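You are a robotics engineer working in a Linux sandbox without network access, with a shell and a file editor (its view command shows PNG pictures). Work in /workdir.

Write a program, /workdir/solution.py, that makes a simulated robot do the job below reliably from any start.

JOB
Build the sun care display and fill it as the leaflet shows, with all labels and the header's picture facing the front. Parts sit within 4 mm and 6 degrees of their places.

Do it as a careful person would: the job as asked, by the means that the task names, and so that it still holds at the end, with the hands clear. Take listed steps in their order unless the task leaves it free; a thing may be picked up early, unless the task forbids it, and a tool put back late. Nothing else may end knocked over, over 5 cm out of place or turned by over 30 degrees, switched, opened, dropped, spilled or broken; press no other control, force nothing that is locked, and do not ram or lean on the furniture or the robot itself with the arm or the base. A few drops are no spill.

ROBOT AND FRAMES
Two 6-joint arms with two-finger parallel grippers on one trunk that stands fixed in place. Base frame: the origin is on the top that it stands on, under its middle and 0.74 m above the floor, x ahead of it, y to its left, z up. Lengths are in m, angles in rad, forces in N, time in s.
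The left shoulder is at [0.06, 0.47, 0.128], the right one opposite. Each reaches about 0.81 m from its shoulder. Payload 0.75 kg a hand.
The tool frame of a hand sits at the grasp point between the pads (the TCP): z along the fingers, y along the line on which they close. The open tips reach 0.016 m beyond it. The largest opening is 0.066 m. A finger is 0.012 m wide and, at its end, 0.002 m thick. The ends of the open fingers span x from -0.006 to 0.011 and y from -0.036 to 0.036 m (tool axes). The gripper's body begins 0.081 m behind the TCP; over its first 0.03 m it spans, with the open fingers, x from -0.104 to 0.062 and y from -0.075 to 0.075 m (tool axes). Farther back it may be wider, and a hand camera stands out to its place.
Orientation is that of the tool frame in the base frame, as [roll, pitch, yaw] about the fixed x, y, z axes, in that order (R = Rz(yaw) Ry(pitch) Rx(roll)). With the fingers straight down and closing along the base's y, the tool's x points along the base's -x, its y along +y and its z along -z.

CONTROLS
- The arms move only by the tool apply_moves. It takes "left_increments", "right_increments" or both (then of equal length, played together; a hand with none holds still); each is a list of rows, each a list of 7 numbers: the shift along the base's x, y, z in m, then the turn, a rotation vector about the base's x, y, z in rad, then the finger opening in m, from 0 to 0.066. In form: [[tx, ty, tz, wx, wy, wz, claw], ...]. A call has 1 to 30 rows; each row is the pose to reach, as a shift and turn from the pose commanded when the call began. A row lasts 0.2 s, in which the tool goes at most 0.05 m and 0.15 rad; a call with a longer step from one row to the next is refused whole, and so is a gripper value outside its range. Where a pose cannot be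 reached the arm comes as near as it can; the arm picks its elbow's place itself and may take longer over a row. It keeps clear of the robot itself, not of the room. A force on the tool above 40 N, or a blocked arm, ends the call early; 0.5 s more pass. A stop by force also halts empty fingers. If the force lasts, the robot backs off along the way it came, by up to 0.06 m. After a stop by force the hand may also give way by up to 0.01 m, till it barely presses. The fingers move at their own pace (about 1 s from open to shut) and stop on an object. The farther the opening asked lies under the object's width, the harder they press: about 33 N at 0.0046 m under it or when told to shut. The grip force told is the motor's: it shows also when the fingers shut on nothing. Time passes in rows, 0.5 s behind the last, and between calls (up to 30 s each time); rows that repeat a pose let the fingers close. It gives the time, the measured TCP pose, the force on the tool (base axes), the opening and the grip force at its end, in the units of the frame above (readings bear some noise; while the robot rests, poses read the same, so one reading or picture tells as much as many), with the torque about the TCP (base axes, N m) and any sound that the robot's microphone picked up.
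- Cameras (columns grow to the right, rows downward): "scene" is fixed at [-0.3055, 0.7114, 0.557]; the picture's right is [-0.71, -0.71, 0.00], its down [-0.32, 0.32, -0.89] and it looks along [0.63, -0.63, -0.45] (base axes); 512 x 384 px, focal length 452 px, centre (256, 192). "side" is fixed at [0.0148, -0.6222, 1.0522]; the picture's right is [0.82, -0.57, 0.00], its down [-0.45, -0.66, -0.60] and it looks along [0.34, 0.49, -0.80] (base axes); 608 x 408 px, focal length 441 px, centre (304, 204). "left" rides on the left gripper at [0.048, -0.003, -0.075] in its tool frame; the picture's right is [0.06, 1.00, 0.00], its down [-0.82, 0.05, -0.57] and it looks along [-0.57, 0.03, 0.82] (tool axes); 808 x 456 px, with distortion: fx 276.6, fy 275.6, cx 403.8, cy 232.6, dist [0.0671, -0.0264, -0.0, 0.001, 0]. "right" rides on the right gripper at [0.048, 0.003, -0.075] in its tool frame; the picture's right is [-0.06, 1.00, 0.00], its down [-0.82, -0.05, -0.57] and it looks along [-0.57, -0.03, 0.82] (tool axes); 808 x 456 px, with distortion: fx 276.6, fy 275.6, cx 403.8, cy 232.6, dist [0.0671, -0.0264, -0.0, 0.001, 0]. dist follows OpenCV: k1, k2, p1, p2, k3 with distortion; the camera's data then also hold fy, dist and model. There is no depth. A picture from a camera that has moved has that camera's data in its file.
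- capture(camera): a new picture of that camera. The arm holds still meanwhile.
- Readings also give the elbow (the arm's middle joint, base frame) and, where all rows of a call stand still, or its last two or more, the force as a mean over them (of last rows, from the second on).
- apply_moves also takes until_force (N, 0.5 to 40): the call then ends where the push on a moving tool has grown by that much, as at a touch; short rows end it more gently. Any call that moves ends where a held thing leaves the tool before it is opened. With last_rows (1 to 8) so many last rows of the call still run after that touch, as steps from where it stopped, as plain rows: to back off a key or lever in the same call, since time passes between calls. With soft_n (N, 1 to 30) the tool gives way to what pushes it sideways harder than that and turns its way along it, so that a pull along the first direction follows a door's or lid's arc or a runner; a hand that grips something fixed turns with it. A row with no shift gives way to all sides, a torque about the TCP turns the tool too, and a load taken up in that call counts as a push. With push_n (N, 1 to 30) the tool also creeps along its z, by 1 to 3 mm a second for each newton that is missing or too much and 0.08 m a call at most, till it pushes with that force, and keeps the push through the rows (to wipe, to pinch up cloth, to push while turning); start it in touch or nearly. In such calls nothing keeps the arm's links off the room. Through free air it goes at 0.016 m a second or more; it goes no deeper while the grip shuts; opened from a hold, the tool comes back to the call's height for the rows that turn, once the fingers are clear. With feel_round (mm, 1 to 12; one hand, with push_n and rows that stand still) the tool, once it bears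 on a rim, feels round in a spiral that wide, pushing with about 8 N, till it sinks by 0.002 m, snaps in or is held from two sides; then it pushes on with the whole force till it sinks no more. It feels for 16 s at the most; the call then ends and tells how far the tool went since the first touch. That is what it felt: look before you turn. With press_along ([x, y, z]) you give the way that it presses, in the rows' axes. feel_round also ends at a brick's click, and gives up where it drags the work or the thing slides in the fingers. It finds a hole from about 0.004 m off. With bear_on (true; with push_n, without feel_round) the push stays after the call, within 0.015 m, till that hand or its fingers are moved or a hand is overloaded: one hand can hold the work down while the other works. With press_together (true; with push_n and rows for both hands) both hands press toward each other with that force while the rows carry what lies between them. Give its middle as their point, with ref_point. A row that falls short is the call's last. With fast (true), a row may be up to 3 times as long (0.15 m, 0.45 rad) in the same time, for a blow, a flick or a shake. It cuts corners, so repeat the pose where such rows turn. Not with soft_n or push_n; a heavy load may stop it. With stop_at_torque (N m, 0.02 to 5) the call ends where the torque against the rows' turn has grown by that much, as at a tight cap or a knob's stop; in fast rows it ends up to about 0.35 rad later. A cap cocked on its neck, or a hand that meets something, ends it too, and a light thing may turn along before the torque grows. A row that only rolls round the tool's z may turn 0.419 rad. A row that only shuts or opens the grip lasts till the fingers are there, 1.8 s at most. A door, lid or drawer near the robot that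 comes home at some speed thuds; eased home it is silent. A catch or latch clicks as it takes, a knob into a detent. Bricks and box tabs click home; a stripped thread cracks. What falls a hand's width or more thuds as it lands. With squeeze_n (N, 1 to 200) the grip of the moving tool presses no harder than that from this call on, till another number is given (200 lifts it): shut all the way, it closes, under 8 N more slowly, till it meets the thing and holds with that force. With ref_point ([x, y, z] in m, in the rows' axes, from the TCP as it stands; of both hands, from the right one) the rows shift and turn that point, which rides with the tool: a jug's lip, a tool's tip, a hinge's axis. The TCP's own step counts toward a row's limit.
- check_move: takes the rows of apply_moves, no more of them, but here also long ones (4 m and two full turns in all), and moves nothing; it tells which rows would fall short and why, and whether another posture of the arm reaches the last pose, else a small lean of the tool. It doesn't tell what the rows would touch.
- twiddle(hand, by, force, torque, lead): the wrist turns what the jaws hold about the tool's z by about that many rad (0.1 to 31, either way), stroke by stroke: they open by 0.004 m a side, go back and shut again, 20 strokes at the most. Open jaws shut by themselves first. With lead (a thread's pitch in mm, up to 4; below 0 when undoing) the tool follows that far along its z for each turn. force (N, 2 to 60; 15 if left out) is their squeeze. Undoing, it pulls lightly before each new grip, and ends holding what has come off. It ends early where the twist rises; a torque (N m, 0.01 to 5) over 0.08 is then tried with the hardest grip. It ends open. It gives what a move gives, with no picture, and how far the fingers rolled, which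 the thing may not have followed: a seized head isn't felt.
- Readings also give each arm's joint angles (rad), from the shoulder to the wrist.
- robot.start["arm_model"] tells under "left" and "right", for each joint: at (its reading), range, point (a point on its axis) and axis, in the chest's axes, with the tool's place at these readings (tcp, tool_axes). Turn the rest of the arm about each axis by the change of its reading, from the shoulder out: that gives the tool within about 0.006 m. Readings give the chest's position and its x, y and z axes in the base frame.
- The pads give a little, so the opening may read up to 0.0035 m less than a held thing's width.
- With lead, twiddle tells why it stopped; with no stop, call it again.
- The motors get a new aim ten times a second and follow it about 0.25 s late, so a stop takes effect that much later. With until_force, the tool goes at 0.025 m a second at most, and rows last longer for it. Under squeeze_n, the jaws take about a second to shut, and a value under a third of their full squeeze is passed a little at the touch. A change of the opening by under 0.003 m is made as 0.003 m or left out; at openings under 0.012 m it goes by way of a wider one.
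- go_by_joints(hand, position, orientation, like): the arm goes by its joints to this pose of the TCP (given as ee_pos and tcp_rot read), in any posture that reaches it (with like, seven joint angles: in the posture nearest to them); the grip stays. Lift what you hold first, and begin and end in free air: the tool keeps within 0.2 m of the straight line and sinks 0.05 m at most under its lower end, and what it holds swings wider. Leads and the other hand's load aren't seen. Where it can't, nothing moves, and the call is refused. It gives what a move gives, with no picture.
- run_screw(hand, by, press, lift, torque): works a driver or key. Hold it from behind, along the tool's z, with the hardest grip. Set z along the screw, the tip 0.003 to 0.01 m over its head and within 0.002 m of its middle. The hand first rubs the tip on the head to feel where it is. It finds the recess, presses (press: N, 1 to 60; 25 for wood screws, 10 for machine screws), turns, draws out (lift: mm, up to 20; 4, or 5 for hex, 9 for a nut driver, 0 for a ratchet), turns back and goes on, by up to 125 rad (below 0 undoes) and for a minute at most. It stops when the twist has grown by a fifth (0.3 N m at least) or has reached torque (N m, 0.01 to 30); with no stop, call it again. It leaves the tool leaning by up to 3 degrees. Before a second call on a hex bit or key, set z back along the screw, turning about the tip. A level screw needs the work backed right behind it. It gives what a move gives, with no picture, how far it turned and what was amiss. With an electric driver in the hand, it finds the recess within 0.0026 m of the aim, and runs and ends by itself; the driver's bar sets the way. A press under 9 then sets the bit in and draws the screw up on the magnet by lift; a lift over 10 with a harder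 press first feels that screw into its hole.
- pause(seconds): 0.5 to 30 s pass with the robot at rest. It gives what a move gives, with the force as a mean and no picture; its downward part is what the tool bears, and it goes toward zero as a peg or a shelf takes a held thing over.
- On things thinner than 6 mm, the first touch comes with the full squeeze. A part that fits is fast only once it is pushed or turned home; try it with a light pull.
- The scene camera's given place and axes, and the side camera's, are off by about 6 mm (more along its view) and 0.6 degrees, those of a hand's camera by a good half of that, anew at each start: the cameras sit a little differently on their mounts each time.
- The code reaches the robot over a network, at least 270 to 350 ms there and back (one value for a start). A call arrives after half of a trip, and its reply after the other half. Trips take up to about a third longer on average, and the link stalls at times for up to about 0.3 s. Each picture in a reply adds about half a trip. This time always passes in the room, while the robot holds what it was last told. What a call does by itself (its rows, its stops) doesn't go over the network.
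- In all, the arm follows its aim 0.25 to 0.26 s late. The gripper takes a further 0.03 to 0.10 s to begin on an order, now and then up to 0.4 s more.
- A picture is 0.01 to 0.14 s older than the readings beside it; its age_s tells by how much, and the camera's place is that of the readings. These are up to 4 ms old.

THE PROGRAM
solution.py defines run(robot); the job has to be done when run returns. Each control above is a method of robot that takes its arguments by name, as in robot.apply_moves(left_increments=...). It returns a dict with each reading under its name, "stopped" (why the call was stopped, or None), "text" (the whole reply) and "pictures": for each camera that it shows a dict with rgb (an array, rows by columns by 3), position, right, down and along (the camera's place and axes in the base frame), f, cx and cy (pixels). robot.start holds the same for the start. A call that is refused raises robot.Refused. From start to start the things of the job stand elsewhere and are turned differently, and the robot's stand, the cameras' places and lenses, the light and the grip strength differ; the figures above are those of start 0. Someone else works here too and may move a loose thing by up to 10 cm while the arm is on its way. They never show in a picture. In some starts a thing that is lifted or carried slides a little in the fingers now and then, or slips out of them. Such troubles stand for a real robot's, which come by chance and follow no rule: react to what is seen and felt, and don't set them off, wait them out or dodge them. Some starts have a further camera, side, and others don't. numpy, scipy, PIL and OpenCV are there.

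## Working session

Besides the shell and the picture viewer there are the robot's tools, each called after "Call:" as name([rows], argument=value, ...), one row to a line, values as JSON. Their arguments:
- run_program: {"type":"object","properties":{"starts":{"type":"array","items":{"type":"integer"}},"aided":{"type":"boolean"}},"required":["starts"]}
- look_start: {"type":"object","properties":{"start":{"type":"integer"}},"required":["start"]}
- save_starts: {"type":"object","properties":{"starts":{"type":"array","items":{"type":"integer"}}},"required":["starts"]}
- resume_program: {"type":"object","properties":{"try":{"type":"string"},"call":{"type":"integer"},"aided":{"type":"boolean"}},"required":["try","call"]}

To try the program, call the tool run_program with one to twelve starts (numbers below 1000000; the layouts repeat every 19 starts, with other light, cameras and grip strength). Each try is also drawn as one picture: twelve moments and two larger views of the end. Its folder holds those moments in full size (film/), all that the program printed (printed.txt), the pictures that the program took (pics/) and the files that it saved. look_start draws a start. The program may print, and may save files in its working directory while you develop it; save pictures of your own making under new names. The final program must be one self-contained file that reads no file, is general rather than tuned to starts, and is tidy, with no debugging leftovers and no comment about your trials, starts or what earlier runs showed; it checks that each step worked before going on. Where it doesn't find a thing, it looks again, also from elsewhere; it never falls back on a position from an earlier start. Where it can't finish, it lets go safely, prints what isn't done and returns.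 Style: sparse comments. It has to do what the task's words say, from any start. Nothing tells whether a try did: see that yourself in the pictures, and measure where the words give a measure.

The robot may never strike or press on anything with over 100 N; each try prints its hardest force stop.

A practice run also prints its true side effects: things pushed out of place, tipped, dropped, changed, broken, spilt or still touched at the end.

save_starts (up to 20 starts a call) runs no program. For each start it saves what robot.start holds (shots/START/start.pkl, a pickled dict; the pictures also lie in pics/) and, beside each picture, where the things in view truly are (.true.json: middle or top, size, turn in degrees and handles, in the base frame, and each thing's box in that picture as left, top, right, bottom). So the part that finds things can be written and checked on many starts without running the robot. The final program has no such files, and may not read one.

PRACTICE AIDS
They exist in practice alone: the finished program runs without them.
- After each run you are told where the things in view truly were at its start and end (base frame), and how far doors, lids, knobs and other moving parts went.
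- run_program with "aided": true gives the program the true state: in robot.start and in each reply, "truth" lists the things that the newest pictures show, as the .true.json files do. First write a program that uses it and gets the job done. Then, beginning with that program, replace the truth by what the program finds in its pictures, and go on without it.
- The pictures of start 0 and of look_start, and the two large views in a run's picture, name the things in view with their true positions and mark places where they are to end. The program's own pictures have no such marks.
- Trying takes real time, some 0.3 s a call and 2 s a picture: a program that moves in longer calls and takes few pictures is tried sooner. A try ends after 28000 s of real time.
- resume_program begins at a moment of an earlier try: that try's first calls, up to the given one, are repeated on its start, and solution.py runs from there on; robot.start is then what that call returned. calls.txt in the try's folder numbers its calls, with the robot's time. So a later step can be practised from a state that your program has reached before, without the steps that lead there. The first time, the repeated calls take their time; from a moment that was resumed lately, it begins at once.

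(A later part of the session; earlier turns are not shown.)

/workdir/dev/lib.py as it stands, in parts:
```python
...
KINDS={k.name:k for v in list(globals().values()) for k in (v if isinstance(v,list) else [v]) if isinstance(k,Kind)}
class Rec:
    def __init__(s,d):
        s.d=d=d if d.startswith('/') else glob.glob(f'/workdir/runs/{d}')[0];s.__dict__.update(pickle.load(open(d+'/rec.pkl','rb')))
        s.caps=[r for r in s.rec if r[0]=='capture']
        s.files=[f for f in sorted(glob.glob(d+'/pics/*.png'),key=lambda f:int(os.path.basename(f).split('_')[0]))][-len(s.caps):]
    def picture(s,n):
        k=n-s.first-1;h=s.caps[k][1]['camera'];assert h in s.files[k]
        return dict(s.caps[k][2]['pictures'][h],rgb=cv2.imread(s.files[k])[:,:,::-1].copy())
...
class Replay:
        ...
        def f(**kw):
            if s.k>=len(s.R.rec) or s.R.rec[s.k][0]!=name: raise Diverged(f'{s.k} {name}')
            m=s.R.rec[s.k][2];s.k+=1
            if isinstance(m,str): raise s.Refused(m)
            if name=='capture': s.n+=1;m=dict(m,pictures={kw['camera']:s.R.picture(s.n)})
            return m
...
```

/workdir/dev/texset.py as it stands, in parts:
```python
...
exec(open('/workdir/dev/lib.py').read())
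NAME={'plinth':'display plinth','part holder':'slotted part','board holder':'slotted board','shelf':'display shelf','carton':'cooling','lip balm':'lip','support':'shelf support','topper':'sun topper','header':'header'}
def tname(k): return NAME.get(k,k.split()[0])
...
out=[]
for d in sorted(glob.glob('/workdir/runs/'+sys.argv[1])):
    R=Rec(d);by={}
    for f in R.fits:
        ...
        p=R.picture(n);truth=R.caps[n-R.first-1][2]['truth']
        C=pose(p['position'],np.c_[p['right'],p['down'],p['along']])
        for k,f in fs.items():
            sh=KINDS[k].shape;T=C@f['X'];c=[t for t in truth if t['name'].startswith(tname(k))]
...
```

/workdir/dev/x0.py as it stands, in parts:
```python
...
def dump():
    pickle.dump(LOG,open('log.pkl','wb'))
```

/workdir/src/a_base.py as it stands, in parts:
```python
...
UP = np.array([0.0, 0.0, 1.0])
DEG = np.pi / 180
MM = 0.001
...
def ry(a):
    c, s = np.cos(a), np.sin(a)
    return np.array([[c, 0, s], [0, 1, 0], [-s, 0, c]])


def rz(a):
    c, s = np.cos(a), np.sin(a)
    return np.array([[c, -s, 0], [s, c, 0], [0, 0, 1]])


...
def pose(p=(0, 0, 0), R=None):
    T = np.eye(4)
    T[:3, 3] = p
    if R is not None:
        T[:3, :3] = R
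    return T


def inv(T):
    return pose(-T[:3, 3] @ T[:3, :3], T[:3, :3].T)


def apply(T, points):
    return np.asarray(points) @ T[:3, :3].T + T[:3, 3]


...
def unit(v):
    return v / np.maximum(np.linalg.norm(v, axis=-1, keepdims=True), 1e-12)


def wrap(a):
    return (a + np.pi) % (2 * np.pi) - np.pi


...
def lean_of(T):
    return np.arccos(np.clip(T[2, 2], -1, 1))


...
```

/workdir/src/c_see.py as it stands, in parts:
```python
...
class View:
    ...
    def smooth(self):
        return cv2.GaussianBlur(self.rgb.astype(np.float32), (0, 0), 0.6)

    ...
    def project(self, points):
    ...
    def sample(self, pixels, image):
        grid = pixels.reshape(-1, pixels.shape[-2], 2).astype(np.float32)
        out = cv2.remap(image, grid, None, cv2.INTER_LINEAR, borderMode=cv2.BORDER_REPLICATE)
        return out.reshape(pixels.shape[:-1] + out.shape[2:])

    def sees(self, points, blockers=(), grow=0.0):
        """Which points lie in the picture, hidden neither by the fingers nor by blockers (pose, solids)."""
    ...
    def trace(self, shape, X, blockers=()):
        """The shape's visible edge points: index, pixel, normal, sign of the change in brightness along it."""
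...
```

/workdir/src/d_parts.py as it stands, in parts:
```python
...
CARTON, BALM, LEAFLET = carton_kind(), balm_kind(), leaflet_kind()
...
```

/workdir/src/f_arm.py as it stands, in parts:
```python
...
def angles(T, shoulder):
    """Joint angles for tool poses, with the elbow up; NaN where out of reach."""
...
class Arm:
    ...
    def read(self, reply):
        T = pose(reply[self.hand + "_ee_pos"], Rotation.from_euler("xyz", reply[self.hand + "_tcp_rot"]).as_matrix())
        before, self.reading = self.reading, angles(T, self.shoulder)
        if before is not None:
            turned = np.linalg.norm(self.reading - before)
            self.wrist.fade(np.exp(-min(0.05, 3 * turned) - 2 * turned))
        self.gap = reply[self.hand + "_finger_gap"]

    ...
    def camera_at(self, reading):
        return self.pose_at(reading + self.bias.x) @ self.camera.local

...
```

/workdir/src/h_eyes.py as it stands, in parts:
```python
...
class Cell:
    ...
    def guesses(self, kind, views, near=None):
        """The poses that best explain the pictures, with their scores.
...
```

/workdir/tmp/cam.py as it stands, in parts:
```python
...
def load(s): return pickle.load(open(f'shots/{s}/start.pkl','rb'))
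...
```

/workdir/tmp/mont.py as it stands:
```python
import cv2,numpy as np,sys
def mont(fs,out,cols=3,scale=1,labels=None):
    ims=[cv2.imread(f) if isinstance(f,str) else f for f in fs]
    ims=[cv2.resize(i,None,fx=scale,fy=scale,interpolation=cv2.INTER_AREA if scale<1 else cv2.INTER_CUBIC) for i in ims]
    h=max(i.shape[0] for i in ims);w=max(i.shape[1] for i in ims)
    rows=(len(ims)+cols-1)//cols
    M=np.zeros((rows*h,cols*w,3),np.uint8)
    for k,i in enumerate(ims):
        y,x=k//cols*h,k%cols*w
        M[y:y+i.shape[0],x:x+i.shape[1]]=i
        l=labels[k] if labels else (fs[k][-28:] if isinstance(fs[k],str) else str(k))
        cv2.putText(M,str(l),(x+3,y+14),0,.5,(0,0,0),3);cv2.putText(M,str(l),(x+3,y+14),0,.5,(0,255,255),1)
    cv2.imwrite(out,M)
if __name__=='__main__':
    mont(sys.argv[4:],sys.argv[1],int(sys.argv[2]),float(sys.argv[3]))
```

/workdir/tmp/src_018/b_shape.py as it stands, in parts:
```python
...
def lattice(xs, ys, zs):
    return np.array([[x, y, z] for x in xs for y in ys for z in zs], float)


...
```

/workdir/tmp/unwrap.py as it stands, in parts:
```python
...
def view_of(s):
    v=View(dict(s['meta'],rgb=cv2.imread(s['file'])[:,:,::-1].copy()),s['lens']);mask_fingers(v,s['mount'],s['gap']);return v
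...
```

View /workdir/tmp/a.png

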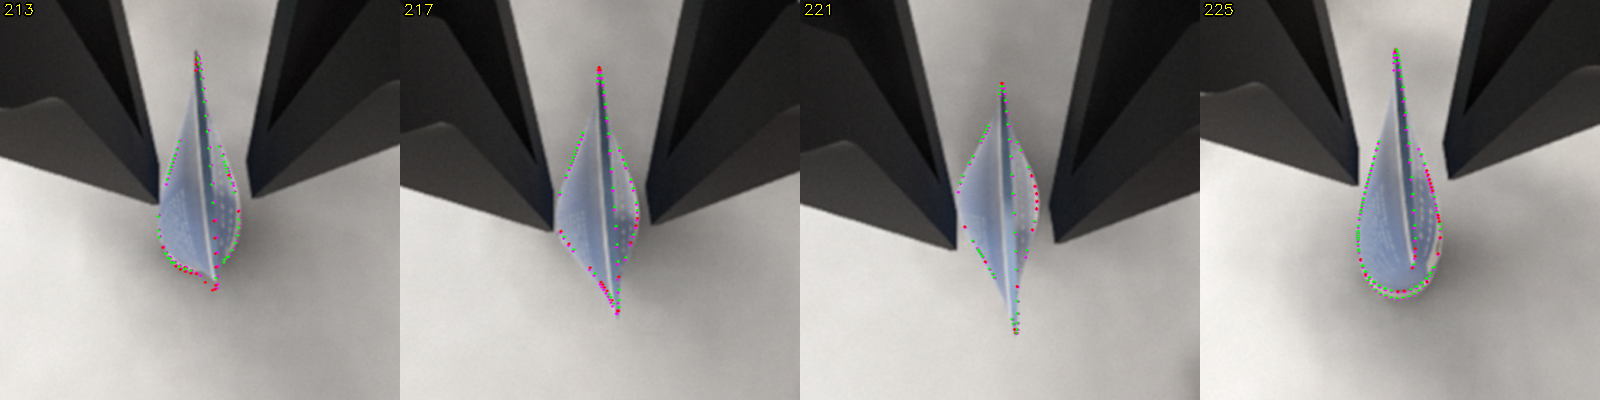

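```bash
cd /workdir && cat >> dev/lib.py <<'EOF'
def load_ck(path,robot=None):
    class U(pickle.Unpickler):
        def persistent_load(s,p): return robot if p[0]=='robot' else KINDS[p[1]] if p[0]=='kind' else globals()[p[1]]
    return U(open(path,'rb')).load()
def last_ck(d): return load_ck(max(glob.glob(d+'/ck_*.pkl'),key=lambda f:int(f.split('_')[-1][:-4])))[0]
EOF
python3 - <<'EOF'
import re
s=open('/workdir/dev/texset.py').read()
s=s.replace("R=Rec(d);by={}","R=Rec(d);by={};job=last_ck(d)")
s=s.replace("""        C=pose(p['position'],np.c_[p['right'],p['down'],p['along']])
""","""        m=R.caps[n-R.first-1][2];h=R.caps[n-R.first-1][1]['camera'];arm=getattr(job,h)
        C=arm.camera_at(angles(pose(m[h+'_ee_pos'],Rotation.from_euler('xyz',m[h+'_tcp_rot']).as_matrix()),arm.shoulder))
""")
open('/workdir/dev/texset.py','w').write(s)
EOF
python3 dev/texset.py '019_*' tmp/tex019.pkl | tail -1
cat > tmp/label.py <<'EOF'
exec(open('/workdir/tmp/unwrap.py').read().split("if __name__")[0])
rows=[]
for s in S:
    kind=KINDS[s['kind']]
    if kind.ink is None: continue
    view=view_of(s);X=s['X'];blockers=[(T,KINDS[k2].shape.solids) for T,k2 in s['bl']]
    around, z = np.meshgrid(np.arange(360) * DEG, np.arange(62, 15, -1.0))
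    normals = np.stack([np.sin(around), -np.cos(around), 0 * z], -1)
    points, eye = (normals * 16.9 + UP * z[..., None]) * MM, inv(X)[:3, 3]
    shown = view.sees(apply(X, points.reshape(-1, 3)), blockers, MM).reshape(z.shape)
    rgb = view.sample(view.project(apply(X, points)), view.smooth())
    rows.append(dict(kind=s['kind'],run=s['run'],n=s['n'],eye=eye,shown=shown,rgb=rgb.astype(np.float16),facing=(unit(eye - points) * normals).sum(2).astype(np.float16),z=s['z']))
pickle.dump(rows,open('/workdir/tmp/lab.pkl','wb'));print(len(rows))
EOF
python3 tmp/label.py
cat > tmp/label2.py <<'EOF'
exec(open('/workdir/dev/lib.py').read())
rows=pickle.load(open('/workdir/tmp/lab.pkl','rb'));out=[]
for r in rows:
        kind=KINDS[r['kind']];shown=r['shown'][6:31].all(0);eye=r['eye']
        weight = np.clip((r['facing'][18].astype(float) - 0.25) * 2.5, 0, 1) * shown
        grey = r['rgb'][6:31].astype(float)[..., :2].mean(2)
        ink = 1 - grey / (grey[[0, 1, -1]].mean(0) + 1)
        ink = np.array([ink[a:b].mean(0) for a, b in ((3, 7), (7, 12), (14, 18), (18, 23))])
        model = np.array([np.interp(np.arange(-54, 55), np.arange(-40, 41, 2), line, 0, 0) for line in kind.ink])
        window = (np.arange(360)[:, None] + np.arange(-54, 55)) % 360
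        w, seen = weight[window][:, None], ink[:, window].transpose(1, 0, 2)
        seen, model = (v - (v * w).sum((1, 2), keepdims=True) / (4 * w.sum(2, keepdims=True) + 1e-9) for v in (seen, model[None]))
        power = (w * model ** 2).sum((1, 2))
        agree = (w * seen * model).sum((1, 2))
        match = agree / np.sqrt(power * (w * seen ** 2).sum((1, 2)) + 1e-9)
        cover = weight[window][:, 20:-20].mean(1)
        match[(cover < 0.6) | (agree < 0.012 * power)] = 0
        k = match.argmax();az=np.arctan2(eye[0],-eye[1])/DEG;el=np.arctan2(eye[2]-.045,np.hypot(*eye[:2]))/DEG
        if match[k]>.5 or abs(az)<45 and cover[0]>.5: out.append((r['kind'][0],az,el,np.linalg.norm(eye)/MM,wrap(k*DEG)/DEG,match[k],cover[k],r['run'][9:],r['n']))
for o in sorted(out): print('%s az%4.0f el%3.0f d%4.0f err%4.0f m%.2f c%.2f %s#%d'%o,end=' | ' )
EOF
python3 tmp/label2.py | fold -w 212
```

```text
520
g az -65 el 10 d 221 err -14 m0.57 c0.61 1#110 | g az -61 el 15 d 247 err -10 m0.60 c0.61 1#111 | g az -57 el 19 d 128 err -12 m0.51 c0.61 1#136 | g az -56 el 22 d 349 err  -6 m0.67 c0.61 1#113 | g az -53 el 46 d
 307 err -18 m0.56 c0.60 10#189 | g az -50 el 42 d 326 err -11 m0.62 c0.61 5#97 | g az -49 el 42 d 327 err -10 m0.51 c0.61 5#98 | g az -49 el 39 d 312 err  -8 m0.67 c0.61 5#94 | g az -49 el 41 d 318 err  -9 m0.66
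 c0.61 5#96 | g az -49 el 41 d 328 err  -8 m0.68 c0.60 5#99 | g az -41 el 19 d 332 err  -1 m0.88 c0.77 9#93 | g az -34 el 32 d 136 err  -2 m0.87 c0.72 10#93 | g az -34 el 31 d 135 err  -3 m0.84 c0.74 10#91 | g az
 -31 el 31 d 135 err  -1 m0.76 c0.75 10#90 | g az -31 el 33 d 138 err  -1 m0.69 c0.74 10#89 | g az -25 el 36 d 193 err   3 m0.91 c0.79 10#87 | g az -23 el 32 d 266 err   3 m0.88 c0.87 5#86 | g az -11 el 31 d 258 
err   1 m0.90 c0.98 8#89 | g az  -7 el 36 d 221 err   0 m0.93 c0.98 6#98 | g az  -5 el 52 d 273 err  -4 m0.94 c0.70 2#106 | g az  -2 el 57 d 392 err   0 m0.00 c0.55 1#108 | g az   0 el 44 d 470 err   0 m0.88 c0.9
7 1#47 | g az   1 el 54 d 446 err  -5 m0.92 c0.69 2#9 | g az   3 el 53 d 458 err   1 m0.90 c0.72 1#5 | g az  14 el 49 d 162 err   0 m0.90 c0.61 6#100 | g az  14 el 49 d 162 err  -1 m0.91 c0.60 6#102 | g az  14 el
 49 d 162 err   0 m0.90 c0.61 6#104 | g az  15 el 49 d 162 err   0 m0.89 c0.61 6#101 | g az  19 el 51 d 160 err   0 m0.00 c0.51 9#95 | g az  22 el 34 d 264 err  -2 m0.96 c0.88 7#89 | g az  22 el 34 d 423 err   0 
m0.89 c0.92 11#54 | g az  24 el 49 d 163 err   0 m0.00 c0.53 9#99 | g az  24 el 32 d 137 err  -3 m0.68 c0.79 2#112 | g az  24 el 32 d 137 err  -2 m0.70 c0.80 2#110 | g az  25 el 40 d 149 err  -3 m0.89 c0.69 7#91 
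| g az  25 el 41 d 149 err  -3 m0.88 c0.68 7#92 | g az  26 el 50 d 209 err   7 m0.61 c0.64 7#90 | g az  26 el 40 d 149 err  -2 m0.81 c0.68 7#93 | g az  26 el 30 d 135 err  -1 m0.82 c0.80 2#109 | g az  27 el 40 d 
148 err  -2 m0.84 c0.68 7#95 | g az  27 el 30 d 135 err  -2 m0.81 c0.77 2#108 | g az  28 el 48 d 204 err   2 m0.59 c0.61 7#100 | g az  28 el 41 d 153 err   0 m0.74 c0.68 8#92 | g az  29 el 41 d 152 err   0 m0.75 
c0.67 8#91 | g az  29 el 53 d 467 err   5 m0.67 c0.61 7#15 | g az  30 el 41 d 154 err   0 m0.80 c0.66 8#93 | g az  30 el 48 d 210 err   4 m0.58 c0.61 8#100 | g az  30 el 41 d 153 err   0 m0.85 c0.66 8#95 | g az  
30 el 51 d 218 err  13 m0.58 c0.61 8#90 | g az  39 el 37 d 265 err  -3 m0.91 c0.61 3#98 | g az  44 el 35 d 398 err  -1 m0.91 c0.61 0#87 | g az  45 el 25 d 345 err  -1 m0.90 c0.65 4#110 | g az  48 el 31 d 358 err 
  0 m0.82 c0.61 2#43 | g az  48 el 16 d 177 err   0 m0.88 c0.61 1#143 | g az  49 el 14 d 173 err   0 m0.79 c0.61 1#141 | g az  49 el 16 d 176 err   1 m0.81 c0.61 1#142 | g az  49 el  7 d 168 err   0 m0.90 c0.61 1
#138 | g az  50 el 11 d 169 err   1 m0.83 c0.61 1#140 | g az  64 el 17 d 327 err  12 m0.59 c0.60 5#229 | g az  66 el 19 d 338 err  15 m0.50 c0.61 8#225 | g az  67 el 39 d 312 err  25 m0.52 c0.61 10#97 | w az -72 
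el 32 d 342 err -26 m0.58 c0.61 9#129 | w az -72 el 37 d 311 err -28 m0.54 c0.61 7#131 | w az -71 el 38 d 310 err -28 m0.52 c0.60 7#130 | w az -71 el 18 d 453 err -19 m0.67 c0.60 1#145 | w az -70 el 34 d 296 err 
-25 m0.54 c0.61 8#234 | w az -70 el 18 d 356 err -19 m0.63 c0.61 1#169 | w az -70 el 35 d 304 err -26 m0.53 c0.61 8#236 | w az -69 el 35 d 304 err -25 m0.54 c0.61 8#237 | w az -69 el 34 d 301 err -25 m0.55 c0.61 
8#235 | w az -69 el 30 d 288 err -23 m0.60 c0.61 8#232 | w az -69 el 35 d 305 err -24 m0.52 c0.61 6#132 | w az -69 el 35 d 304 err -24 m0.58 c0.60 6#131 | w az -68 el 32 d 288 err -22 m0.54 c0.61 6#127 | w az -68
 el 33 d 337 err -22 m0.57 c0.61 10#120 | w az -68 el 32 d 334 err -21 m0.63 c0.60 10#118 | w az -68 el 34 d 344 err -22 m0.62 c0.61 10#121 | w az -66 el 34 d 347 err -20 m0.64 c0.60 10#123 | w az -66 el 35 d 347
 err -21 m0.60 c0.61 10#122 | w az -66 el 42 d 319 err -26 m0.54 c0.60 8#136 | w az -66 el 42 d 317 err -26 m0.57 c0.61 8#135 | w az -65 el 41 d 319 err -25 m0.59 c0.61 8#137 | w az -65 el 39 d 307 err -23 m0.59 
c0.61 8#133 | w az -64 el 41 d 314 err -24 m0.56 c0.61 8#134 | w az -64 el 38 d 300 err -22 m0.62 c0.61 8#131 | w az -64 el 30 d 359 err -16 m0.65 c0.61 5#123 | w az -64 el 27 d 313 err -16 m0.66 c0.61 1#178 | w 
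az -63 el 28 d 315 err -15 m0.69 c0.61 1#180 | w az -63 el 28 d 315 err -15 m0.66 c0.61 1#179 | w az -63 el 31 d 365 err -15 m0.64 c0.60 5#125 | w az -62 el 32 d 372 err -16 m0.61 c0.61 5#126 | w az -62 el 26 d 3
08 err -14 m0.64 c0.61 1#177 | w az -62 el 32 d 374 err -15 m0.65 c0.60 5#127 | w az -62 el 32 d 375 err -15 m0.64 c0.61 5#128 | w az -62 el 38 d 368 err -18 m0.68 c0.60 8#123 | w az -61 el 24 d 303 err -12 m0.65
 c0.60 1#175 | w az -61 el 37 d 358 err -17 m0.67 c0.61 8#121 | w az -61 el 38 d 364 err -17 m0.67 c0.60 8#122 | w az -61 el 38 d 368 err -17 m0.72 c0.61 8#124 | w az -58 el 35 d 351 err -13 m0.71 c0.60 8#119 | w
 az -56 el 38 d 246 err -15 m0.65 c0.61 4#140 | w az -44 el 35 d 277 err   0 m0.80 c0.60 3#138 | w az -25 el 35 d 281 err   3 m0.84 c0.84 10#113 | w az -23 el 53 d 227 err -22 m0.60 c0.62 6#44 | w az -22 el 34 d 
223 err   0 m0.84 c0.89 9#124 | w az -21 el 55 d 458 err  -8 m0.76 c0.60 6#16 | w az  -6 el 36 d 263 err   1 m0.89 c0.98 1#170 | w az  -4 el 43 d 509 err   1 m0.76 c0.96 0#9 | w az   3 el 43 d 526 err   1 m0.86 c
0.97 0#10 | w az   6 el 47 d 368 err   0 m0.88 c0.90 11#136 | w az  10 el 53 d 450 err  -2 m0.82 c0.68 0#11 | w az  11 el 52 d 151 err   0 m0.00 c0.51 1#172 | w az  11 el 43 d 354 err   0 m0.91 c0.93 2#55 | w az 
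 11 el 52 d 354 err   0 m0.90 c0.69 6#49 | w az  11 el 42 d 342 err   0 m0.90 c0.93 0#120 | w az  12 el 50 d 149 err   0 m0.00 c0.55 1#176 | w az  25 el 41 d 240 err  -3 m0.96 c0.75 4#144 | w az  26 el 49 d 158 e
rr  10 m0.66 c0.60 7#124 | w az  26 el 49 d 158 err  11 m0.64 c0.60 7#127 | w az  26 el 49 d 159 err  12 m0.59 c0.60 7#123 | w az  26 el 49 d 158 err  11 m0.64 c0.60 7#125 | w az  29 el 50 d 163 err  25 m0.50 c0.
63 6#124 | w az  35 el 30 d 241 err  -1 m0.95 c0.76 8#225 | w az  37 el 40 d 221 err  -1 m0.95 c0.61 7#121 | w az  38 el 31 d 240 err   4 m0.92 c0.77 10#188 | w az  39 el 40 d 287 err   2 m0.95 c0.67 8#114 | w az
  43 el 26 d 230 err   2 m0.93 c0.70 5#229 | w az  51 el 28 d 255 err   4 m0.67 c0.61 9#216 | w az  52 el 25 d 391 err   3 m0.88 c0.61 5#55 | w az  53 el 27 d 226 err   6 m0.65 c0.60 2#240 | w az  54 el 40 d 248 
err  20 m0.55 c0.69 7#222 | w az  58 el 34 d 219 err  19 m0.58 c0.67 1#166 | w az  63 el 18 d 230 err  13 m0.66 c0.61 3#146 | w az  63 el 19 d 232 err  14 m0.58 c0.61 3#148 | w az  63 el 19 d 232 err  14 m0.54 c0
.61 3#147 | w az  63 el 13 d 222 err  13 m0.60 c0.61 3#143 | w az  64 el 16 d 227 err  14 m0.59 c0.61 3#145 | Traceback (most recent call last):
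  File "/workdir/dev/texset.py", line 15, in <module>
    C=arm.camera_at(angles(pose(m[h+'_ee_pos'],Rotation.from_euler('xyz',m[h+'_tcp_rot']).as_matrix()),arm.shoulder))
                                ~^^^^^^^^^^^^^
KeyError: 'right_ee_pos'
```

```bash
cd /workdir && python3 - <<'EOF'
s=open('/workdir/dev/texset.py').read()
s=s.replace("m=R.caps[n-R.first-1][2];h=","m=R.before[n-R.first-1];h=")
open('/workdir/dev/texset.py','w').write(s)
s=open('/workdir/dev/lib.py').read()
s=s.replace("        s.files=","        s.before=[];last=s.start\n        for r in s.rec:\n            if r[0]=='capture': s.before.append(last)\n            elif 'left_ee_pos' in r[2] and not isinstance(r[2],str): last=r[2]\n        s.files=")
open('/workdir/dev/lib.py','w').write(s)
EOF
python3 dev/texset.py '019_*' tmp/tex019.pkl | tail -1; python3 tmp/label.py
cat > tmp/label3.py <<'EOF'
exec(open('/workdir/dev/lib.py').read())
rows=pickle.load(open('/workdir/tmp/lab.pkl','rb'));ims=[]
for k in ('green bottle','white bottle'):
    acc=[]
    for r in rows:
        if r['kind']!=k or np.linalg.norm(r['eye'])>.3: continue
        grey=r['rgb'].astype(float)[...,:2].mean(2);ink=1-grey/(np.percentile(grey[5:40],80,axis=0)+1)
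        ink[~r['shown']|(r['facing']<.55)]=np.nan;acc.append(np.roll(ink,70,1)[:,:141])
    m=np.nanmedian(acc,0);np.save(f'/workdir/tmp/ink_{k[0]}.npy',m);print(np.isfinite(acc).sum(0)[20,::10])
    ims.append(cv2.cvtColor(cv2.resize(np.uint8(255-np.clip(np.nan_to_num(m)*450,0,255)),(564,564),interpolation=cv2.INTER_NEAREST),cv2.COLOR_GRAY2BGR))
mont(ims,'/workdir/tmp/a.png',2,1)
EOF
python3 tmp/label3.py 2>&1 | grep -v -i warn
```

```text
/workdir/runs/019_start9 2201
520
[10 14 15 16 15 17 16 31 31 28 29 26 26 18 12]
[12 12 11 13 12  6  6  9 13 17 19 16 16 16 15]
```

View /workdir/tmp/a.png

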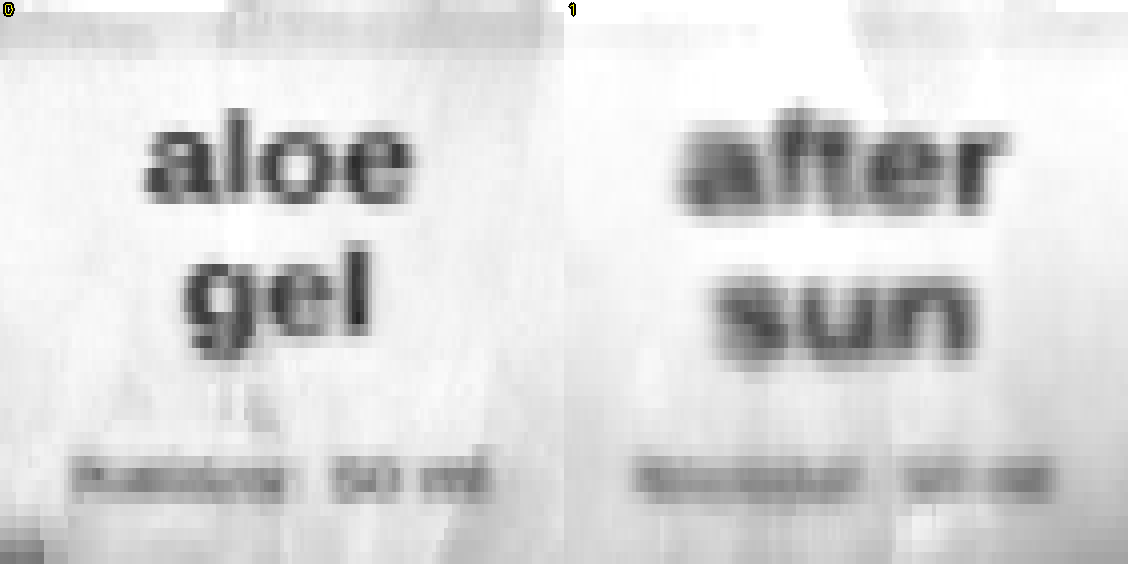

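```bash
cd /workdir && python3 - <<'EOF'
s=open('/workdir/tmp/label2.py').read()
s=s.replace("match[(cover < 0.6) | (agree < 0.012 * power)] = 0","match[(cover < 0.25) | (agree < 0.012 * power)] = 0")
s=s.replace("if match[k]>.5 or abs(az)<45 and cover[0]>.5:","if match[k]>.66 or abs(az)<30 and cover[0]>.5:")
s=s.replace("""for o in sorted(out): print('%s az%4.0f el%3.0f d%4.0f err%4.0f m%.2f c%.2f %s#%d'%o,end=' | ' )""","""last=None
for o in sorted(out):
    if last is None or o[7]!=last[7] or abs(o[1]-last[1])>3: print('%s %3.0f,%2.0f,%3.0f E%3.0f m%.2f c%.2f'%o[:7],end=' | ' )
    last=o""")
open('/workdir/tmp/label2.py','w').write(s)
EOF
python3 tmp/label2.py | fold -w 204
```

```text
g -69,44,329 E -6 m0.70 c0.25 | g -67,10,221 E  1 m0.86 c0.35 | g -66,42,315 E -2 m0.83 c0.26 | g -63,15,247 E  1 m0.87 c0.41 | g -52,42,326 E  1 m0.89 c0.42 | g -51,51,436 E -1 m0.75 c0.32 | g -51,42,327
 E  2 m0.66 c0.41 | g -50,46,307 E  2 m0.90 c0.37 | g -46,52,416 E  1 m0.83 c0.33 | g -42,52,411 E  0 m0.81 c0.40 | g -40,19,332 E -1 m0.88 c0.78 | g -32,53,180 E  2 m0.93 c0.34 | g -31,32,136 E  1 m0.87 
c0.72 | g -25,32,266 E  1 m0.88 c0.87 | g -18,56,221 E  0 m0.92 c0.42 | g -12,62,431 E  0 m0.93 c0.37 | g -11,31,258 E  0 m0.90 c0.98 | g  -8,36,221 E -1 m0.93 c0.98 | g  -3,57,392 E  0 m0.87 c0.54 | g  -
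3,52,273 E -1 m0.94 c0.70 | g  -1,44,470 E -1 m0.88 c0.97 | g   5,54,446 E -1 m0.92 c0.69 | g  12,49,162 E -2 m0.90 c0.61 | g  17,51,160 E  0 m0.83 c0.53 | g  21,62,426 E -1 m0.92 c0.30 | g  21,59,228 E  
0 m0.91 c0.30 | g  22,34,423 E -1 m0.89 c0.91 | g  22,51,165 E -2 m0.88 c0.45 | g  23,34,264 E -1 m0.96 c0.88 | g  24,62,419 E  0 m0.92 c0.28 | g  24,57,222 E -3 m0.92 c0.33 | g  25,32,137 E -2 m0.69 c0.7
9 | g  26,40,149 E -2 m0.89 c0.68 | g  27,30,135 E -2 m0.81 c0.77 | g  27,41,149 E -1 m0.88 c0.68 | g  28,50,157 E -1 m0.93 c0.44 | g  28,41,153 E -1 m0.74 c0.67 | g  28,48,204 E -2 m0.92 c0.56 | g  28,50
,157 E -1 m0.92 c0.44 | g  28,41,154 E -1 m0.80 c0.66 | g  29,49,156 E  0 m0.93 c0.45 | g  29,53,467 E -3 m0.85 c0.51 | g  29,58,215 E -2 m0.91 c0.26 | g  30,51,218 E  0 m0.90 c0.48 | g  41,37,265 E -1 m0
.91 c0.61 | g  42,35,398 E -2 m0.91 c0.62 | g  45,25,345 E  0 m0.90 c0.67 | g  48,16,177 E -2 m0.94 c0.59 | g  50,31,358 E -2 m0.90 c0.53 | g  54,51,385 E  0 m0.94 c0.27 | g  57,40,224 E  0 m0.95 c0.35 | 
g  58,49,308 E  1 m0.87 c0.25 | g  61,17,327 E -1 m0.90 c0.45 | g  64,19,338 E -2 m0.92 c0.40 | g  64,39,312 E -1 m0.86 c0.28 | g  65,42,537 E -1 m0.94 c0.26 | g  70,16,340 E  0 m0.90 c0.34 | g  71,25,348
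 E -1 m0.92 c0.28 | g  73,18,362 E -3 m0.89 c0.25 | g  79,28,377 E  6 m0.69 c0.25 | w -77,37,278 E-10 m0.79 c0.26 | w -72,37,308 E -7 m0.80 c0.29 | w -72,36,357 E -7 m0.81 c0.31 | w -72,18,453 E -8 m0.78 
c0.44 | w -72,37,311 E -8 m0.82 c0.32 | w -72,35,355 E -7 m0.80 c0.33 | w -71,34,258 E -6 m0.81 c0.30 | w -71,34,348 E -6 m0.80 c0.32 | w -71,38,310 E -7 m0.82 c0.30 | w -71,32,342 E -7 m0.80 c0.35 | w -7
1,34,301 E -6 m0.82 c0.32 | w -70,34,296 E -5 m0.77 c0.32 | w -70,32,292 E -5 m0.83 c0.33 | w -70,18,356 E -4 m0.84 c0.40 | w -70,32,288 E -5 m0.82 c0.33 | w -70,34,296 E -5 m0.82 c0.32 | w -66,30,359 E -
5 m0.80 c0.42 | w -66,42,319 E -7 m0.81 c0.33 | w -65,33,337 E -4 m0.80 c0.38 | w -65,27,313 E -6 m0.82 c0.45 | w -65,32,334 E -4 m0.81 c0.39 | w -65,41,319 E -7 m0.81 c0.36 | w -65,31,365 E -5 m0.77 c0.4
3 | w -64,39,307 E -5 m0.80 c0.35 | w -64,28,315 E -5 m0.81 c0.44 | w -64,32,372 E -6 m0.77 c0.44 | w -64,28,315 E -6 m0.78 c0.46 | w -64,41,314 E -6 m0.81 c0.35 | w -64,32,374 E -6 m0.76 c0.45 | w -64,26
,308 E -5 m0.78 c0.46 | w -64,34,347 E -6 m0.79 c0.43 | w -63,24,303 E -3 m0.79 c0.45 | w -61,38,368 E -8 m0.79 c0.46 | w -54,34,294 E  0 m0.74 c0.47 | w -54,38,246 E -1 m0.76 c0.44 | w -42,35,277 E  2 m0
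.80 c0.60 | w -27,35,281 E  0 m0.83 c0.84 | w -25,53,227 E  0 m0.82 c0.48 | w -21,34,223 E  1 m0.84 c0.89 | w -20,55,458 E -3 m0.78 c0.57 | w  -6,43,509 E  0 m0.76 c0.96 | w  -6,36,263 E  1 m0.89 c0.98 | 
w  -5,59,162 E  0 m0.87 c0.28 | w   1,43,526 E -1 m0.86 c0.97 | w   6,47,368 E  0 m0.88 c0.90 | w   8,53,450 E -3 m0.82 c0.68 | w  10,43,354 E -1 m0.91 c0.93 | w  10,42,342 E -1 m0.90 c0.94 | w  11,58,210
 E  0 m0.81 c0.40 | w  11,52,354 E  0 m0.90 c0.69 | w  11,52,150 E  0 m0.90 c0.49 | w  16,56,250 E  0 m0.97 c0.48 | w  18,57,220 E -1 m0.93 c0.38 | w  26,52,157 E  0 m0.92 c0.41 | w  26,56,215 E -1 m0.89 
c0.36 | w  26,59,213 E  0 m0.96 c0.28 | w  27,49,158 E -1 m0.90 c0.47 | w  27,56,220 E -1 m0.92 c0.35 | w  27,49,158 E  0 m0.90 c0.48 | w  28,50,163 E -1 m0.92 c0.44 | w  28,57,216 E  0 m0.94 c0.31 | w  2
8,50,163 E  0 m0.92 c0.45 | w  28,41,240 E  0 m0.96 c0.75 | w  28,57,217 E -1 m0.95 c0.31 | w  30,56,443 E  0 m0.93 c0.44 | w  33,30,241 E -3 m0.95 c0.76 | w  34,31,240 E  0 m0.92 c0.77 | w  36,40,287 E -
1 m0.95 c0.66 | w  37,55,312 E -1 m0.94 c0.34 | w  38,40,221 E  0 m0.96 c0.61 | w  41,26,230 E -1 m0.93 c0.69 | w  50,28,255 E -1 m0.95 c0.54 | w  51,25,391 E  0 m0.90 c0.60 | w  55,40,248 E -2 m0.94 c0.3
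6 | w  56,27,226 E -2 m0.93 c0.44 | w  60,34,219 E -1 m0.95 c0.35 | w  60,18,230 E -1 m0.91 c0.44 | w  61,45,508 E -2 m0.90 c0.25 | w  65,35,314 E  0 m0.76 c0.31 | 
```

```bash
cd /workdir && cat > tmp/label4.py <<'EOF'
exec(open('/workdir/dev/lib.py').read())
rows=pickle.load(open('/workdir/tmp/lab.pkl','rb'))
def prep(r):
    shown=r['shown'][6:31].all(0);weight = np.clip((r['facing'][18].astype(float) - 0.25) * 2.5, 0, 1) * shown
    grey = r['rgb'][6:31].astype(float)[..., :2].mean(2)
    ink = 1 - grey / (grey[[0, 1, -1]].mean(0) + 1)
    return np.array([ink[a:b].mean(0) for a, b in ((3, 7), (7, 12), (14, 18), (18, 23))]),weight
def read(ink,weight,tmpl):
    model = np.array([np.interp(np.arange(-54, 55), np.arange(-42, 43, 2), line, 0, 0) for line in tmpl])
    window = (np.arange(360)[:, None] + np.arange(-54, 55)) % 360
    w, seen = weight[window][:, None], ink[:, window].transpose(1, 0, 2)
    seen, model = (v - (v * w).sum((1, 2), keepdims=True) / (4 * w.sum(2, keepdims=True) + 1e-9) for v in (seen, model[None]))
    power = (w * model ** 2).sum((1, 2));agree = (w * seen * model).sum((1, 2))
    match = agree / np.sqrt(power * (w * seen ** 2).sum((1, 2)) + 1e-9)
    cover = weight[window][:, 20:-20].mean(1)
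    match[(cover < 0.15) | (agree < 0.012 * power)] = 0
    k = match.argmax();return wrap(k*DEG)/DEG,match[k],cover[k]
for k in ('green bottle','white bottle'):
    rs=[(r,*prep(r)) for r in rows if r['kind']==k];idx=np.arange(-42,43)%360
    good=[(r,i,w) for r,i,w in rs if w[idx].mean()>.3];shift=np.zeros(len(good),int)
    for it in range(3):
        W=np.array([np.roll(w*np.clip(r['facing'][18].astype(float),0,1)**2,-s)[idx]/np.linalg.norm(r['eye'])**2/sum(g[0]['run']==r['run'] for g in good)**.7 for (r,i,w),s in zip(good,shift)])
        I=np.array([np.roll(i,-s,1)[:,idx] for (r,i,w),s in zip(good,shift)])
        m=(I*W[:,None]).sum(0)/W.sum(0);m=m[:,::2]-np.percentile(m,8,axis=1)[:,None];t=np.clip(np.round(m/m.max()*9.3),0,9)
        shift=np.array([int(read(i,w,t)[0]) for r,i,w in good]);shift=np.clip(shift,-3,3)*(it<9);shift-=int(round(np.median(shift)))
    print(k,m.max(),[''.join('%d'%v for v in l) for l in t])
    res=np.array([(*read(i,w,t),np.arctan2(r['eye'][0],-r['eye'][1])/DEG) for r,i,w in rs])
    for lo,hi in((.15,.25),(.25,.35),(.35,.5),(.5,.7),(.7,1.1)):
        for m0,m1 in((.6,.7),(.7,.8),(.8,1)):
            s=res[(res[:,2]>=lo)&(res[:,2]<hi)&(res[:,1]>=m0)&(res[:,1]<m1)]
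            if len(s): print(f'  cover {lo} match {m0}: n{len(s)} wrong{(abs(s[:,0])>12).sum()}',np.percentile(s[abs(s[:,0])<=12,0],[0,25,50,75,100]) if (abs(s[:,0])<=12).any() else '')
EOF
python3 tmp/label4.py
```

```text
green bottle 0.3814227762879068 ['0000023333431147621234333331113433443100000', '0000256545664246522565333564246755554210000', '0000000001343223431134433432149841111110000', '0000000014775347973478655553248831111000000']
  cover 0.15 match 0.6: n3 wrong1 [-1.   -0.75 -0.5  -0.25  0.  ]
  cover 0.15 match 0.7: n7 wrong1 [-1.   -0.75  0.    0.    2.  ]
  cover 0.15 match 0.8: n7 wrong0 [-1.   0.   0.   0.5  1. ]
  cover 0.25 match 0.7: n2 wrong0 [-1.   -0.75 -0.5  -0.25  0.  ]
  cover 0.25 match 0.8: n17 wrong0 [-2. -1.  0.  1.  2.]
  cover 0.35 match 0.6: n1 wrong1 
  cover 0.35 match 0.7: n3 wrong0 [0. 0. 0. 1. 2.]
  cover 0.35 match 0.8: n26 wrong0 [-1.  0.  1.  1.  2.]
  cover 0.5 match 0.6: n1 wrong0 [0. 0. 0. 0. 0.]
  cover 0.5 match 0.7: n3 wrong0 [-2.  -1.   0.   0.5  1. ]
  cover 0.5 match 0.8: n24 wrong0 [-2. -1. -1.  0.  1.]
  cover 0.7 match 0.7: n2 wrong0 [-1.  -0.5  0.   0.5  1. ]
  cover 0.7 match 0.8: n17 wrong0 [-1.  0.  0.  1.  2.]
white bottle 0.36991697256102396 ['0012333221014677544664100133223320013332210', '0245555665323553003663113676445542137730000', '0001111111111000000000011100111122110011111', '0001246666666434775213798435996434897310000']
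  cover 0.15 match 0.7: n2 wrong0 [-4.   -2.75 -1.5  -0.25  1.  ]
  cover 0.15 match 0.8: n11 wrong0 [-3. -2. -2. -1.  0.]
  cover 0.25 match 0.7: n5 wrong0 [-1.  0.  1.  2.  2.]
  cover 0.25 match 0.8: n35 wrong0 [-3. -1. -1.  0.  1.]
  cover 0.35 match 0.8: n50 wrong0 [-2.  -1.  -0.5  0.   2. ]
  cover 0.5 match 0.7: n2 wrong0 [-2.   -1.75 -1.5  -1.25 -1.  ]
  cover 0.5 match 0.8: n9 wrong0 [-1.  0.  0.  0.  2.]
  cover 0.7 match 0.7: n1 wrong0 [1. 1. 1. 1. 1.]
  cover 0.7 match 0.8: n11 wrong0 [-2.  0.  0.  1.  1.]
```

```bash
cd /workdir && cat > tmp/face.py <<'EOF'
exec(open('/workdir/tmp/unwrap.py').read().split("if __name__")[0])
rows=[]
def on_tube(xs,zs):
    r=np.array([(16, 16, 0), (16, 16, 18), (16.2, 16.1, 19), (16.6, 15.7, 32), (17.9, 14.6, 46), (19.6, 12.1, 62),(21.8, 8.4, 80), (23.8, 4.2, 95), (25.1, 1, 105.7)])
    p=lattice(xs,[0],zs);a,b=(np.interp(p[:,2],r[:,2],r[:,k]) for k in (0,1));p[:,1]=-b*np.sqrt(1-(p[:,0]/a)**2);return p
P={'tube':(on_tube((-10,-5,0,5,10),(43,47,51,55,59,63,67)),on_tube((-12,-6,0,6,12),(75,77,89,91))),
   'carton':(lattice((-12,-6,0,6,12),[-12],(12,15,18)),lattice((-24,-12,0,12,24),[-12],(30,41,52))),
   'balm':(lattice((-4,0,4),[-11.4],np.arange(22,28)),lattice((-4,0,4),[-11.4],(10,13,33,36,57,60)))}
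for s in S:
    kind=KINDS[s['kind']]
    if not kind.patch or s['z']>.065: continue
    v=view_of(s);X=s['X'];bl=[(T,KINDS[k2].shape.solids) for T,k2 in s['bl']]
    img=v.smooth();px=img[::4,::4][v.free[::4,::4]>0];pale=px[px.min(1)>.7*px.max(1)];white=np.median(pale[pale.sum(1)>=np.median(pale.sum(1))],axis=0)
    for flip in (0,1) if kind in(CARTON,BALM) else (0,):
        Y=X@pose(kind.shape.middle,ry(np.pi*flip))@pose(-kind.shape.middle)
        eye = unit(inv(Y)[:3, 3] - kind.shape.middle);side = rz(np.arctan2(eye[0], -eye[1]) if kind.round else np.pi * (eye[1] > 0))
        patches = [apply(Y, points @ side.T * MM) for points in P[s['kind'].split()[-1]]]
        if min(v.sees(points, bl, MM).mean() for points in patches) < 0.9: continue
        mark, plain = (v.sample(v.project(points), img).reshape(-1, 3).mean(0)/white for points in patches)
        sat=lambda c:1-c.min()/c.max()
        rows.append((s['kind'],'flip' if flip else 'front' if eye[1]<0 or kind.round else 'back',sat(mark)/sat(plain),-(eye@side)[1],sat(plain),s['run'],s['n']))
pickle.dump(rows,open('/workdir/tmp/face.pkl','wb'))
for k in ['yellow tube','orange tube','blue tube','carton','lip balm']:
  for fr in ('front','back','flip'):
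    for lo,hi in((.3,.45),(.45,.6),(.6,1)):
        x=np.array([r[2] for r in rows if r[0]==k and r[1]==fr and lo<r[3]<=hi])
        if len(x): print(k,fr,lo,len(x),np.percentile(x,[0,5,50,95,100]))
EOF
python3 tmp/face.py
```

```text
yellow tube front 0.3 6 [0.11 0.11 0.15 0.98 0.98]
yellow tube front 0.45 3 [0.14 0.14 0.14 0.23 0.24]
yellow tube front 0.6 6 [0.07 0.08 0.11 0.48 0.58]
yellow tube back 0.3 8 [0.79 0.79 0.84 0.91 0.92]
yellow tube back 0.45 2 [0.86 0.86 0.86 0.87 0.87]
yellow tube back 0.6 9 [0.87 0.87 0.91 1.01 1.05]
orange tube front 0.3 1 [0.13 0.13 0.13 0.13 0.13]
orange tube front 0.45 1 [0.13 0.13 0.13 0.13 0.13]
orange tube front 0.6 7 [0.1  0.1  0.13 0.22 0.24]
orange tube back 0.3 13 [0.76 0.79 0.83 0.9  0.92]
orange tube back 0.45 14 [0.82 0.85 0.93 0.97 0.97]
orange tube back 0.6 11 [0.82 0.85 0.93 0.99 1.  ]
blue tube front 0.3 12 [0.11 0.11 0.14 0.87 0.91]
blue tube front 0.45 3 [0.08 0.09 0.11 0.36 0.39]
blue tube front 0.6 10 [0.1  0.1  0.14 0.2  0.23]
blue tube back 0.3 11 [0.54 0.62 0.79 0.99 1.05]
blue tube back 0.45 4 [0.79 0.8  0.87 0.9  0.9 ]
blue tube back 0.6 10 [0.83 0.84 0.93 0.96 0.96]
carton front 0.3 11 [1.24 1.26 1.34 1.41 1.43]
carton front 0.45 11 [1.12 1.26 1.45 1.58 1.61]
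carton front 0.6 16 [1.29 1.44 1.57 1.74 1.74]
carton back 0.3 2 [0.07 0.07 0.14 0.22 0.22]
carton back 0.45 11 [0.06 0.09 0.18 0.24 0.28]
carton back 0.6 25 [0.02 0.03 0.1  0.25 0.26]
carton flip 0.3 13 [1.04 1.05 1.07 1.09 1.09]
carton flip 0.45 22 [1.02 1.03 1.06 1.12 1.16]
carton flip 0.6 43 [1.   1.01 1.05 1.14 1.17]
lip balm front 0.3 53 [0.51 0.51 0.61 0.81 0.84]
lip balm front 0.45 82 [0.33 0.42 0.5  0.66 0.71]
lip balm front 0.6 105 [0.35 0.4  0.48 0.58 0.62]
lip balm flip 0.3 53 [0.97 1.02 1.1  1.2  1.22]
lip balm flip 0.45 82 [0.98 0.99 1.03 1.09 1.13]
lip balm flip 0.6 105 [0.96 0.97 1.01 1.06 1.16]
```

```bash
cd /workdir && cat >> dev/lib.py <<'EOF'
def job_at(R,call):
    f=max((f for f in glob.glob(R.d+'/ck_*.pkl') if int(f.split('_')[-1][:-4])<=call),key=lambda f:int(f.split('_')[-1][:-4]))
    job=load_ck(f)[0]
    return job
def view_at(R,job,n):
    k=n-R.first-1;h=R.caps[k][1]['camera'];arm=getattr(job,h);m=R.before[k]
    arm.reading=angles(pose(m[h+'_ee_pos'],Rotation.from_euler('xyz',m[h+'_tcp_rot']).as_matrix()),arm.shoulder);arm.gap=m[h+'_finger_gap']
    v=arm.view(R.picture(n));v.n=n;v.truth=R.caps[k][2].get('truth');return v
def draw(v,items,centre=None,half=.09,size=300):
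    C=v.arm.camera_at(v.reading);c=apply(inv(C),centre);px=v.project(c);h=half*277/max(c[2],.05);z=size/2/h;o=px+h
    im=cv2.warpAffine(v.rgb[:,:,::-1].copy(),np.array([[-1/z,0,o[0]],[0,-1/z,o[1]]]),(size,size),flags=cv2.INTER_CUBIC|cv2.WARP_INVERSE_MAP)
    for kind,T,col in items:
        for a in (o-v.trace(kind.shape,inv(C)@T)[1])*z: cv2.circle(im,tuple(int(round(x*8)) for x in a),6,col,-1,cv2.LINE_AA,3)
    return im
EOF
cat > tmp/fall.py <<'EOF'
exec(open('/workdir/dev/lib.py').read())
for run,call,idx,ns in (('019_start6',380,9,range(154,157)),('019_start6',380,9,range(159,162)),('019_start1',620,10,None),('019_start1',225,4,range(91,96))):
    R=Rec(run);job=job_at(R,call);t=job.seats[idx].thing
    if ns is None: ns=range(241,244)
    views=[view_at(R,job,n) for n in ns];t.known=False
    tr=[x for v in views for x in v.truth if x['name'].startswith(t.kind.name.split()[0].replace('topper','sun topper'))][-1];print(run,tr)
    t0=time.time();G=job.guesses(t.kind,views,np.array(tr['centre']));print(time.time()-t0)
    for v,T in G: print(round(v,2),(apply(T,t.kind.shape.middle)-tr['centre'])*1000,'axis',round(np.arctan2(T[1,2],T[0,2])/DEG),'lean',round(lean_of(T)/DEG),'roll',round(np.arcsin(T[2,0])/DEG))
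    if idx==4: mont([draw(v,[(t.kind,G[0][1],(0,255,0))],np.array(tr['centre'])) for v in views],'/workdir/tmp/a.png',5,1)
EOF
grep -E "^ *(62[0-7]|22[0-9]|23[01]) " runs/019_start1/log.txt | grep -o '#[0-9]*[LR]' | uniq | tr '\n' ' '; python3 tmp/fall.py
```

```text
#91L #92L #93L #94L #95L 019_start6 {'name': 'orange tester tube', 'centre': [0.127, -0.221, 0.013], 'size': [0.048, 0.034, 0.112], 'yaw': 35.0, 'tilt': 98, 'foot_top_z': [-0.016, 0.042]}
0.806882381439209
0.92 [-41.15  16.25   2.91] axis 36 lean 90 roll -30
0.68 [-2.43 52.75  2.17] axis -132 lean 93 roll 31
0.67 [-5.14  6.94  2.91] axis 117 lean 90 roll -30
0.62 [-3.78  7.82  1.44] axis 119 lean 93 roll 25
0.52 [-31.56  57.61   2.65] axis -68 lean 90 roll 30
0.34 [-33.55  57.26   2.91] axis -56 lean 90 roll -30
0.28 [-36.53  14.99   2.65] axis 20 lean 90 roll 30
0.23 [-47.17  40.57   2.22] axis -15 lean 90 roll 0
019_start6 {'name': 'orange tester tube', 'centre': [0.127, -0.221, 0.013], 'size': [0.048, 0.034, 0.112], 'yaw': 35.0, 'tilt': 98, 'foot_top_z': [-0.016, 0.042]}
0.5594809055328369
0.59 [-37.11   8.88   2.91] axis 50 lean 90 roll -30
0.54 [-2.09 48.33  2.65] axis -135 lean 90 roll 30
0.48 [109.25 962.4    2.65] axis -166 lean 90 roll 30
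0.48 [100.91 968.22   2.22] axis 7 lean 90 roll 0
0.43 [120.04 963.52   0.27] axis 69 lean 94 roll 0
0.42 [ 94.03 960.01   2.91] axis 7 lean 90 roll -30
0.42 [ 86.52 961.12  -0.38] axis 85 lean 96 roll -1
0.38 [139.58 980.65   2.65] axis -138 lean 90 roll 30
019_start1 {'name': 'blue tester tube', 'centre': [0.307, -0.361, 0.013], 'size': [0.048, 0.034, 0.112], 'yaw': -124.0, 'tilt': 96, 'foot_top_z': [-0.015, 0.042]}
0.4990973472595215
0.5 [ 5.65  3.63 -0.18] axis -46 lean 95 roll -2
0.44 [18.17 -5.68  2.93] axis 161 lean 89 roll 1
0.35 [  5.47 -34.04   2.22] axis 61 lean 90 roll 0
0.34 [4.33 7.15 2.65] axis -48 lean 90 roll 30
0.31 [-6.94 17.56 43.98] axis -61 lean 4 roll -3
0.28 [-8.4  17.74 43.1 ] axis 0 lean 0 roll 0
0.24 [5.44 1.64 2.22] axis 121 lean 90 roll 0
0.18 [-2.24 19.48  2.22] axis -103 lean 90 roll 0
019_start1 {'name': 'sun topper', 'centre': [0.478, 0.042, 0.006], 'size': [0.06, 0.012, 0.051], 'yaw': 157.0, 'tilt': 90, 'foot_top_z': [0.0, 0.012]}
0.4932384490966797
0.78 [ 6.47 -1.16 20.27] axis 0 lean 0 roll 0
0.42 [ 4.72 -0.88 20.27] axis 0 lean 0 roll 0
0.22 [11.19  3.68 20.27] axis 0 lean 0 roll 0
0.15 [-0.97  3.47  0.  ] axis 15 lean 90 roll 0
```

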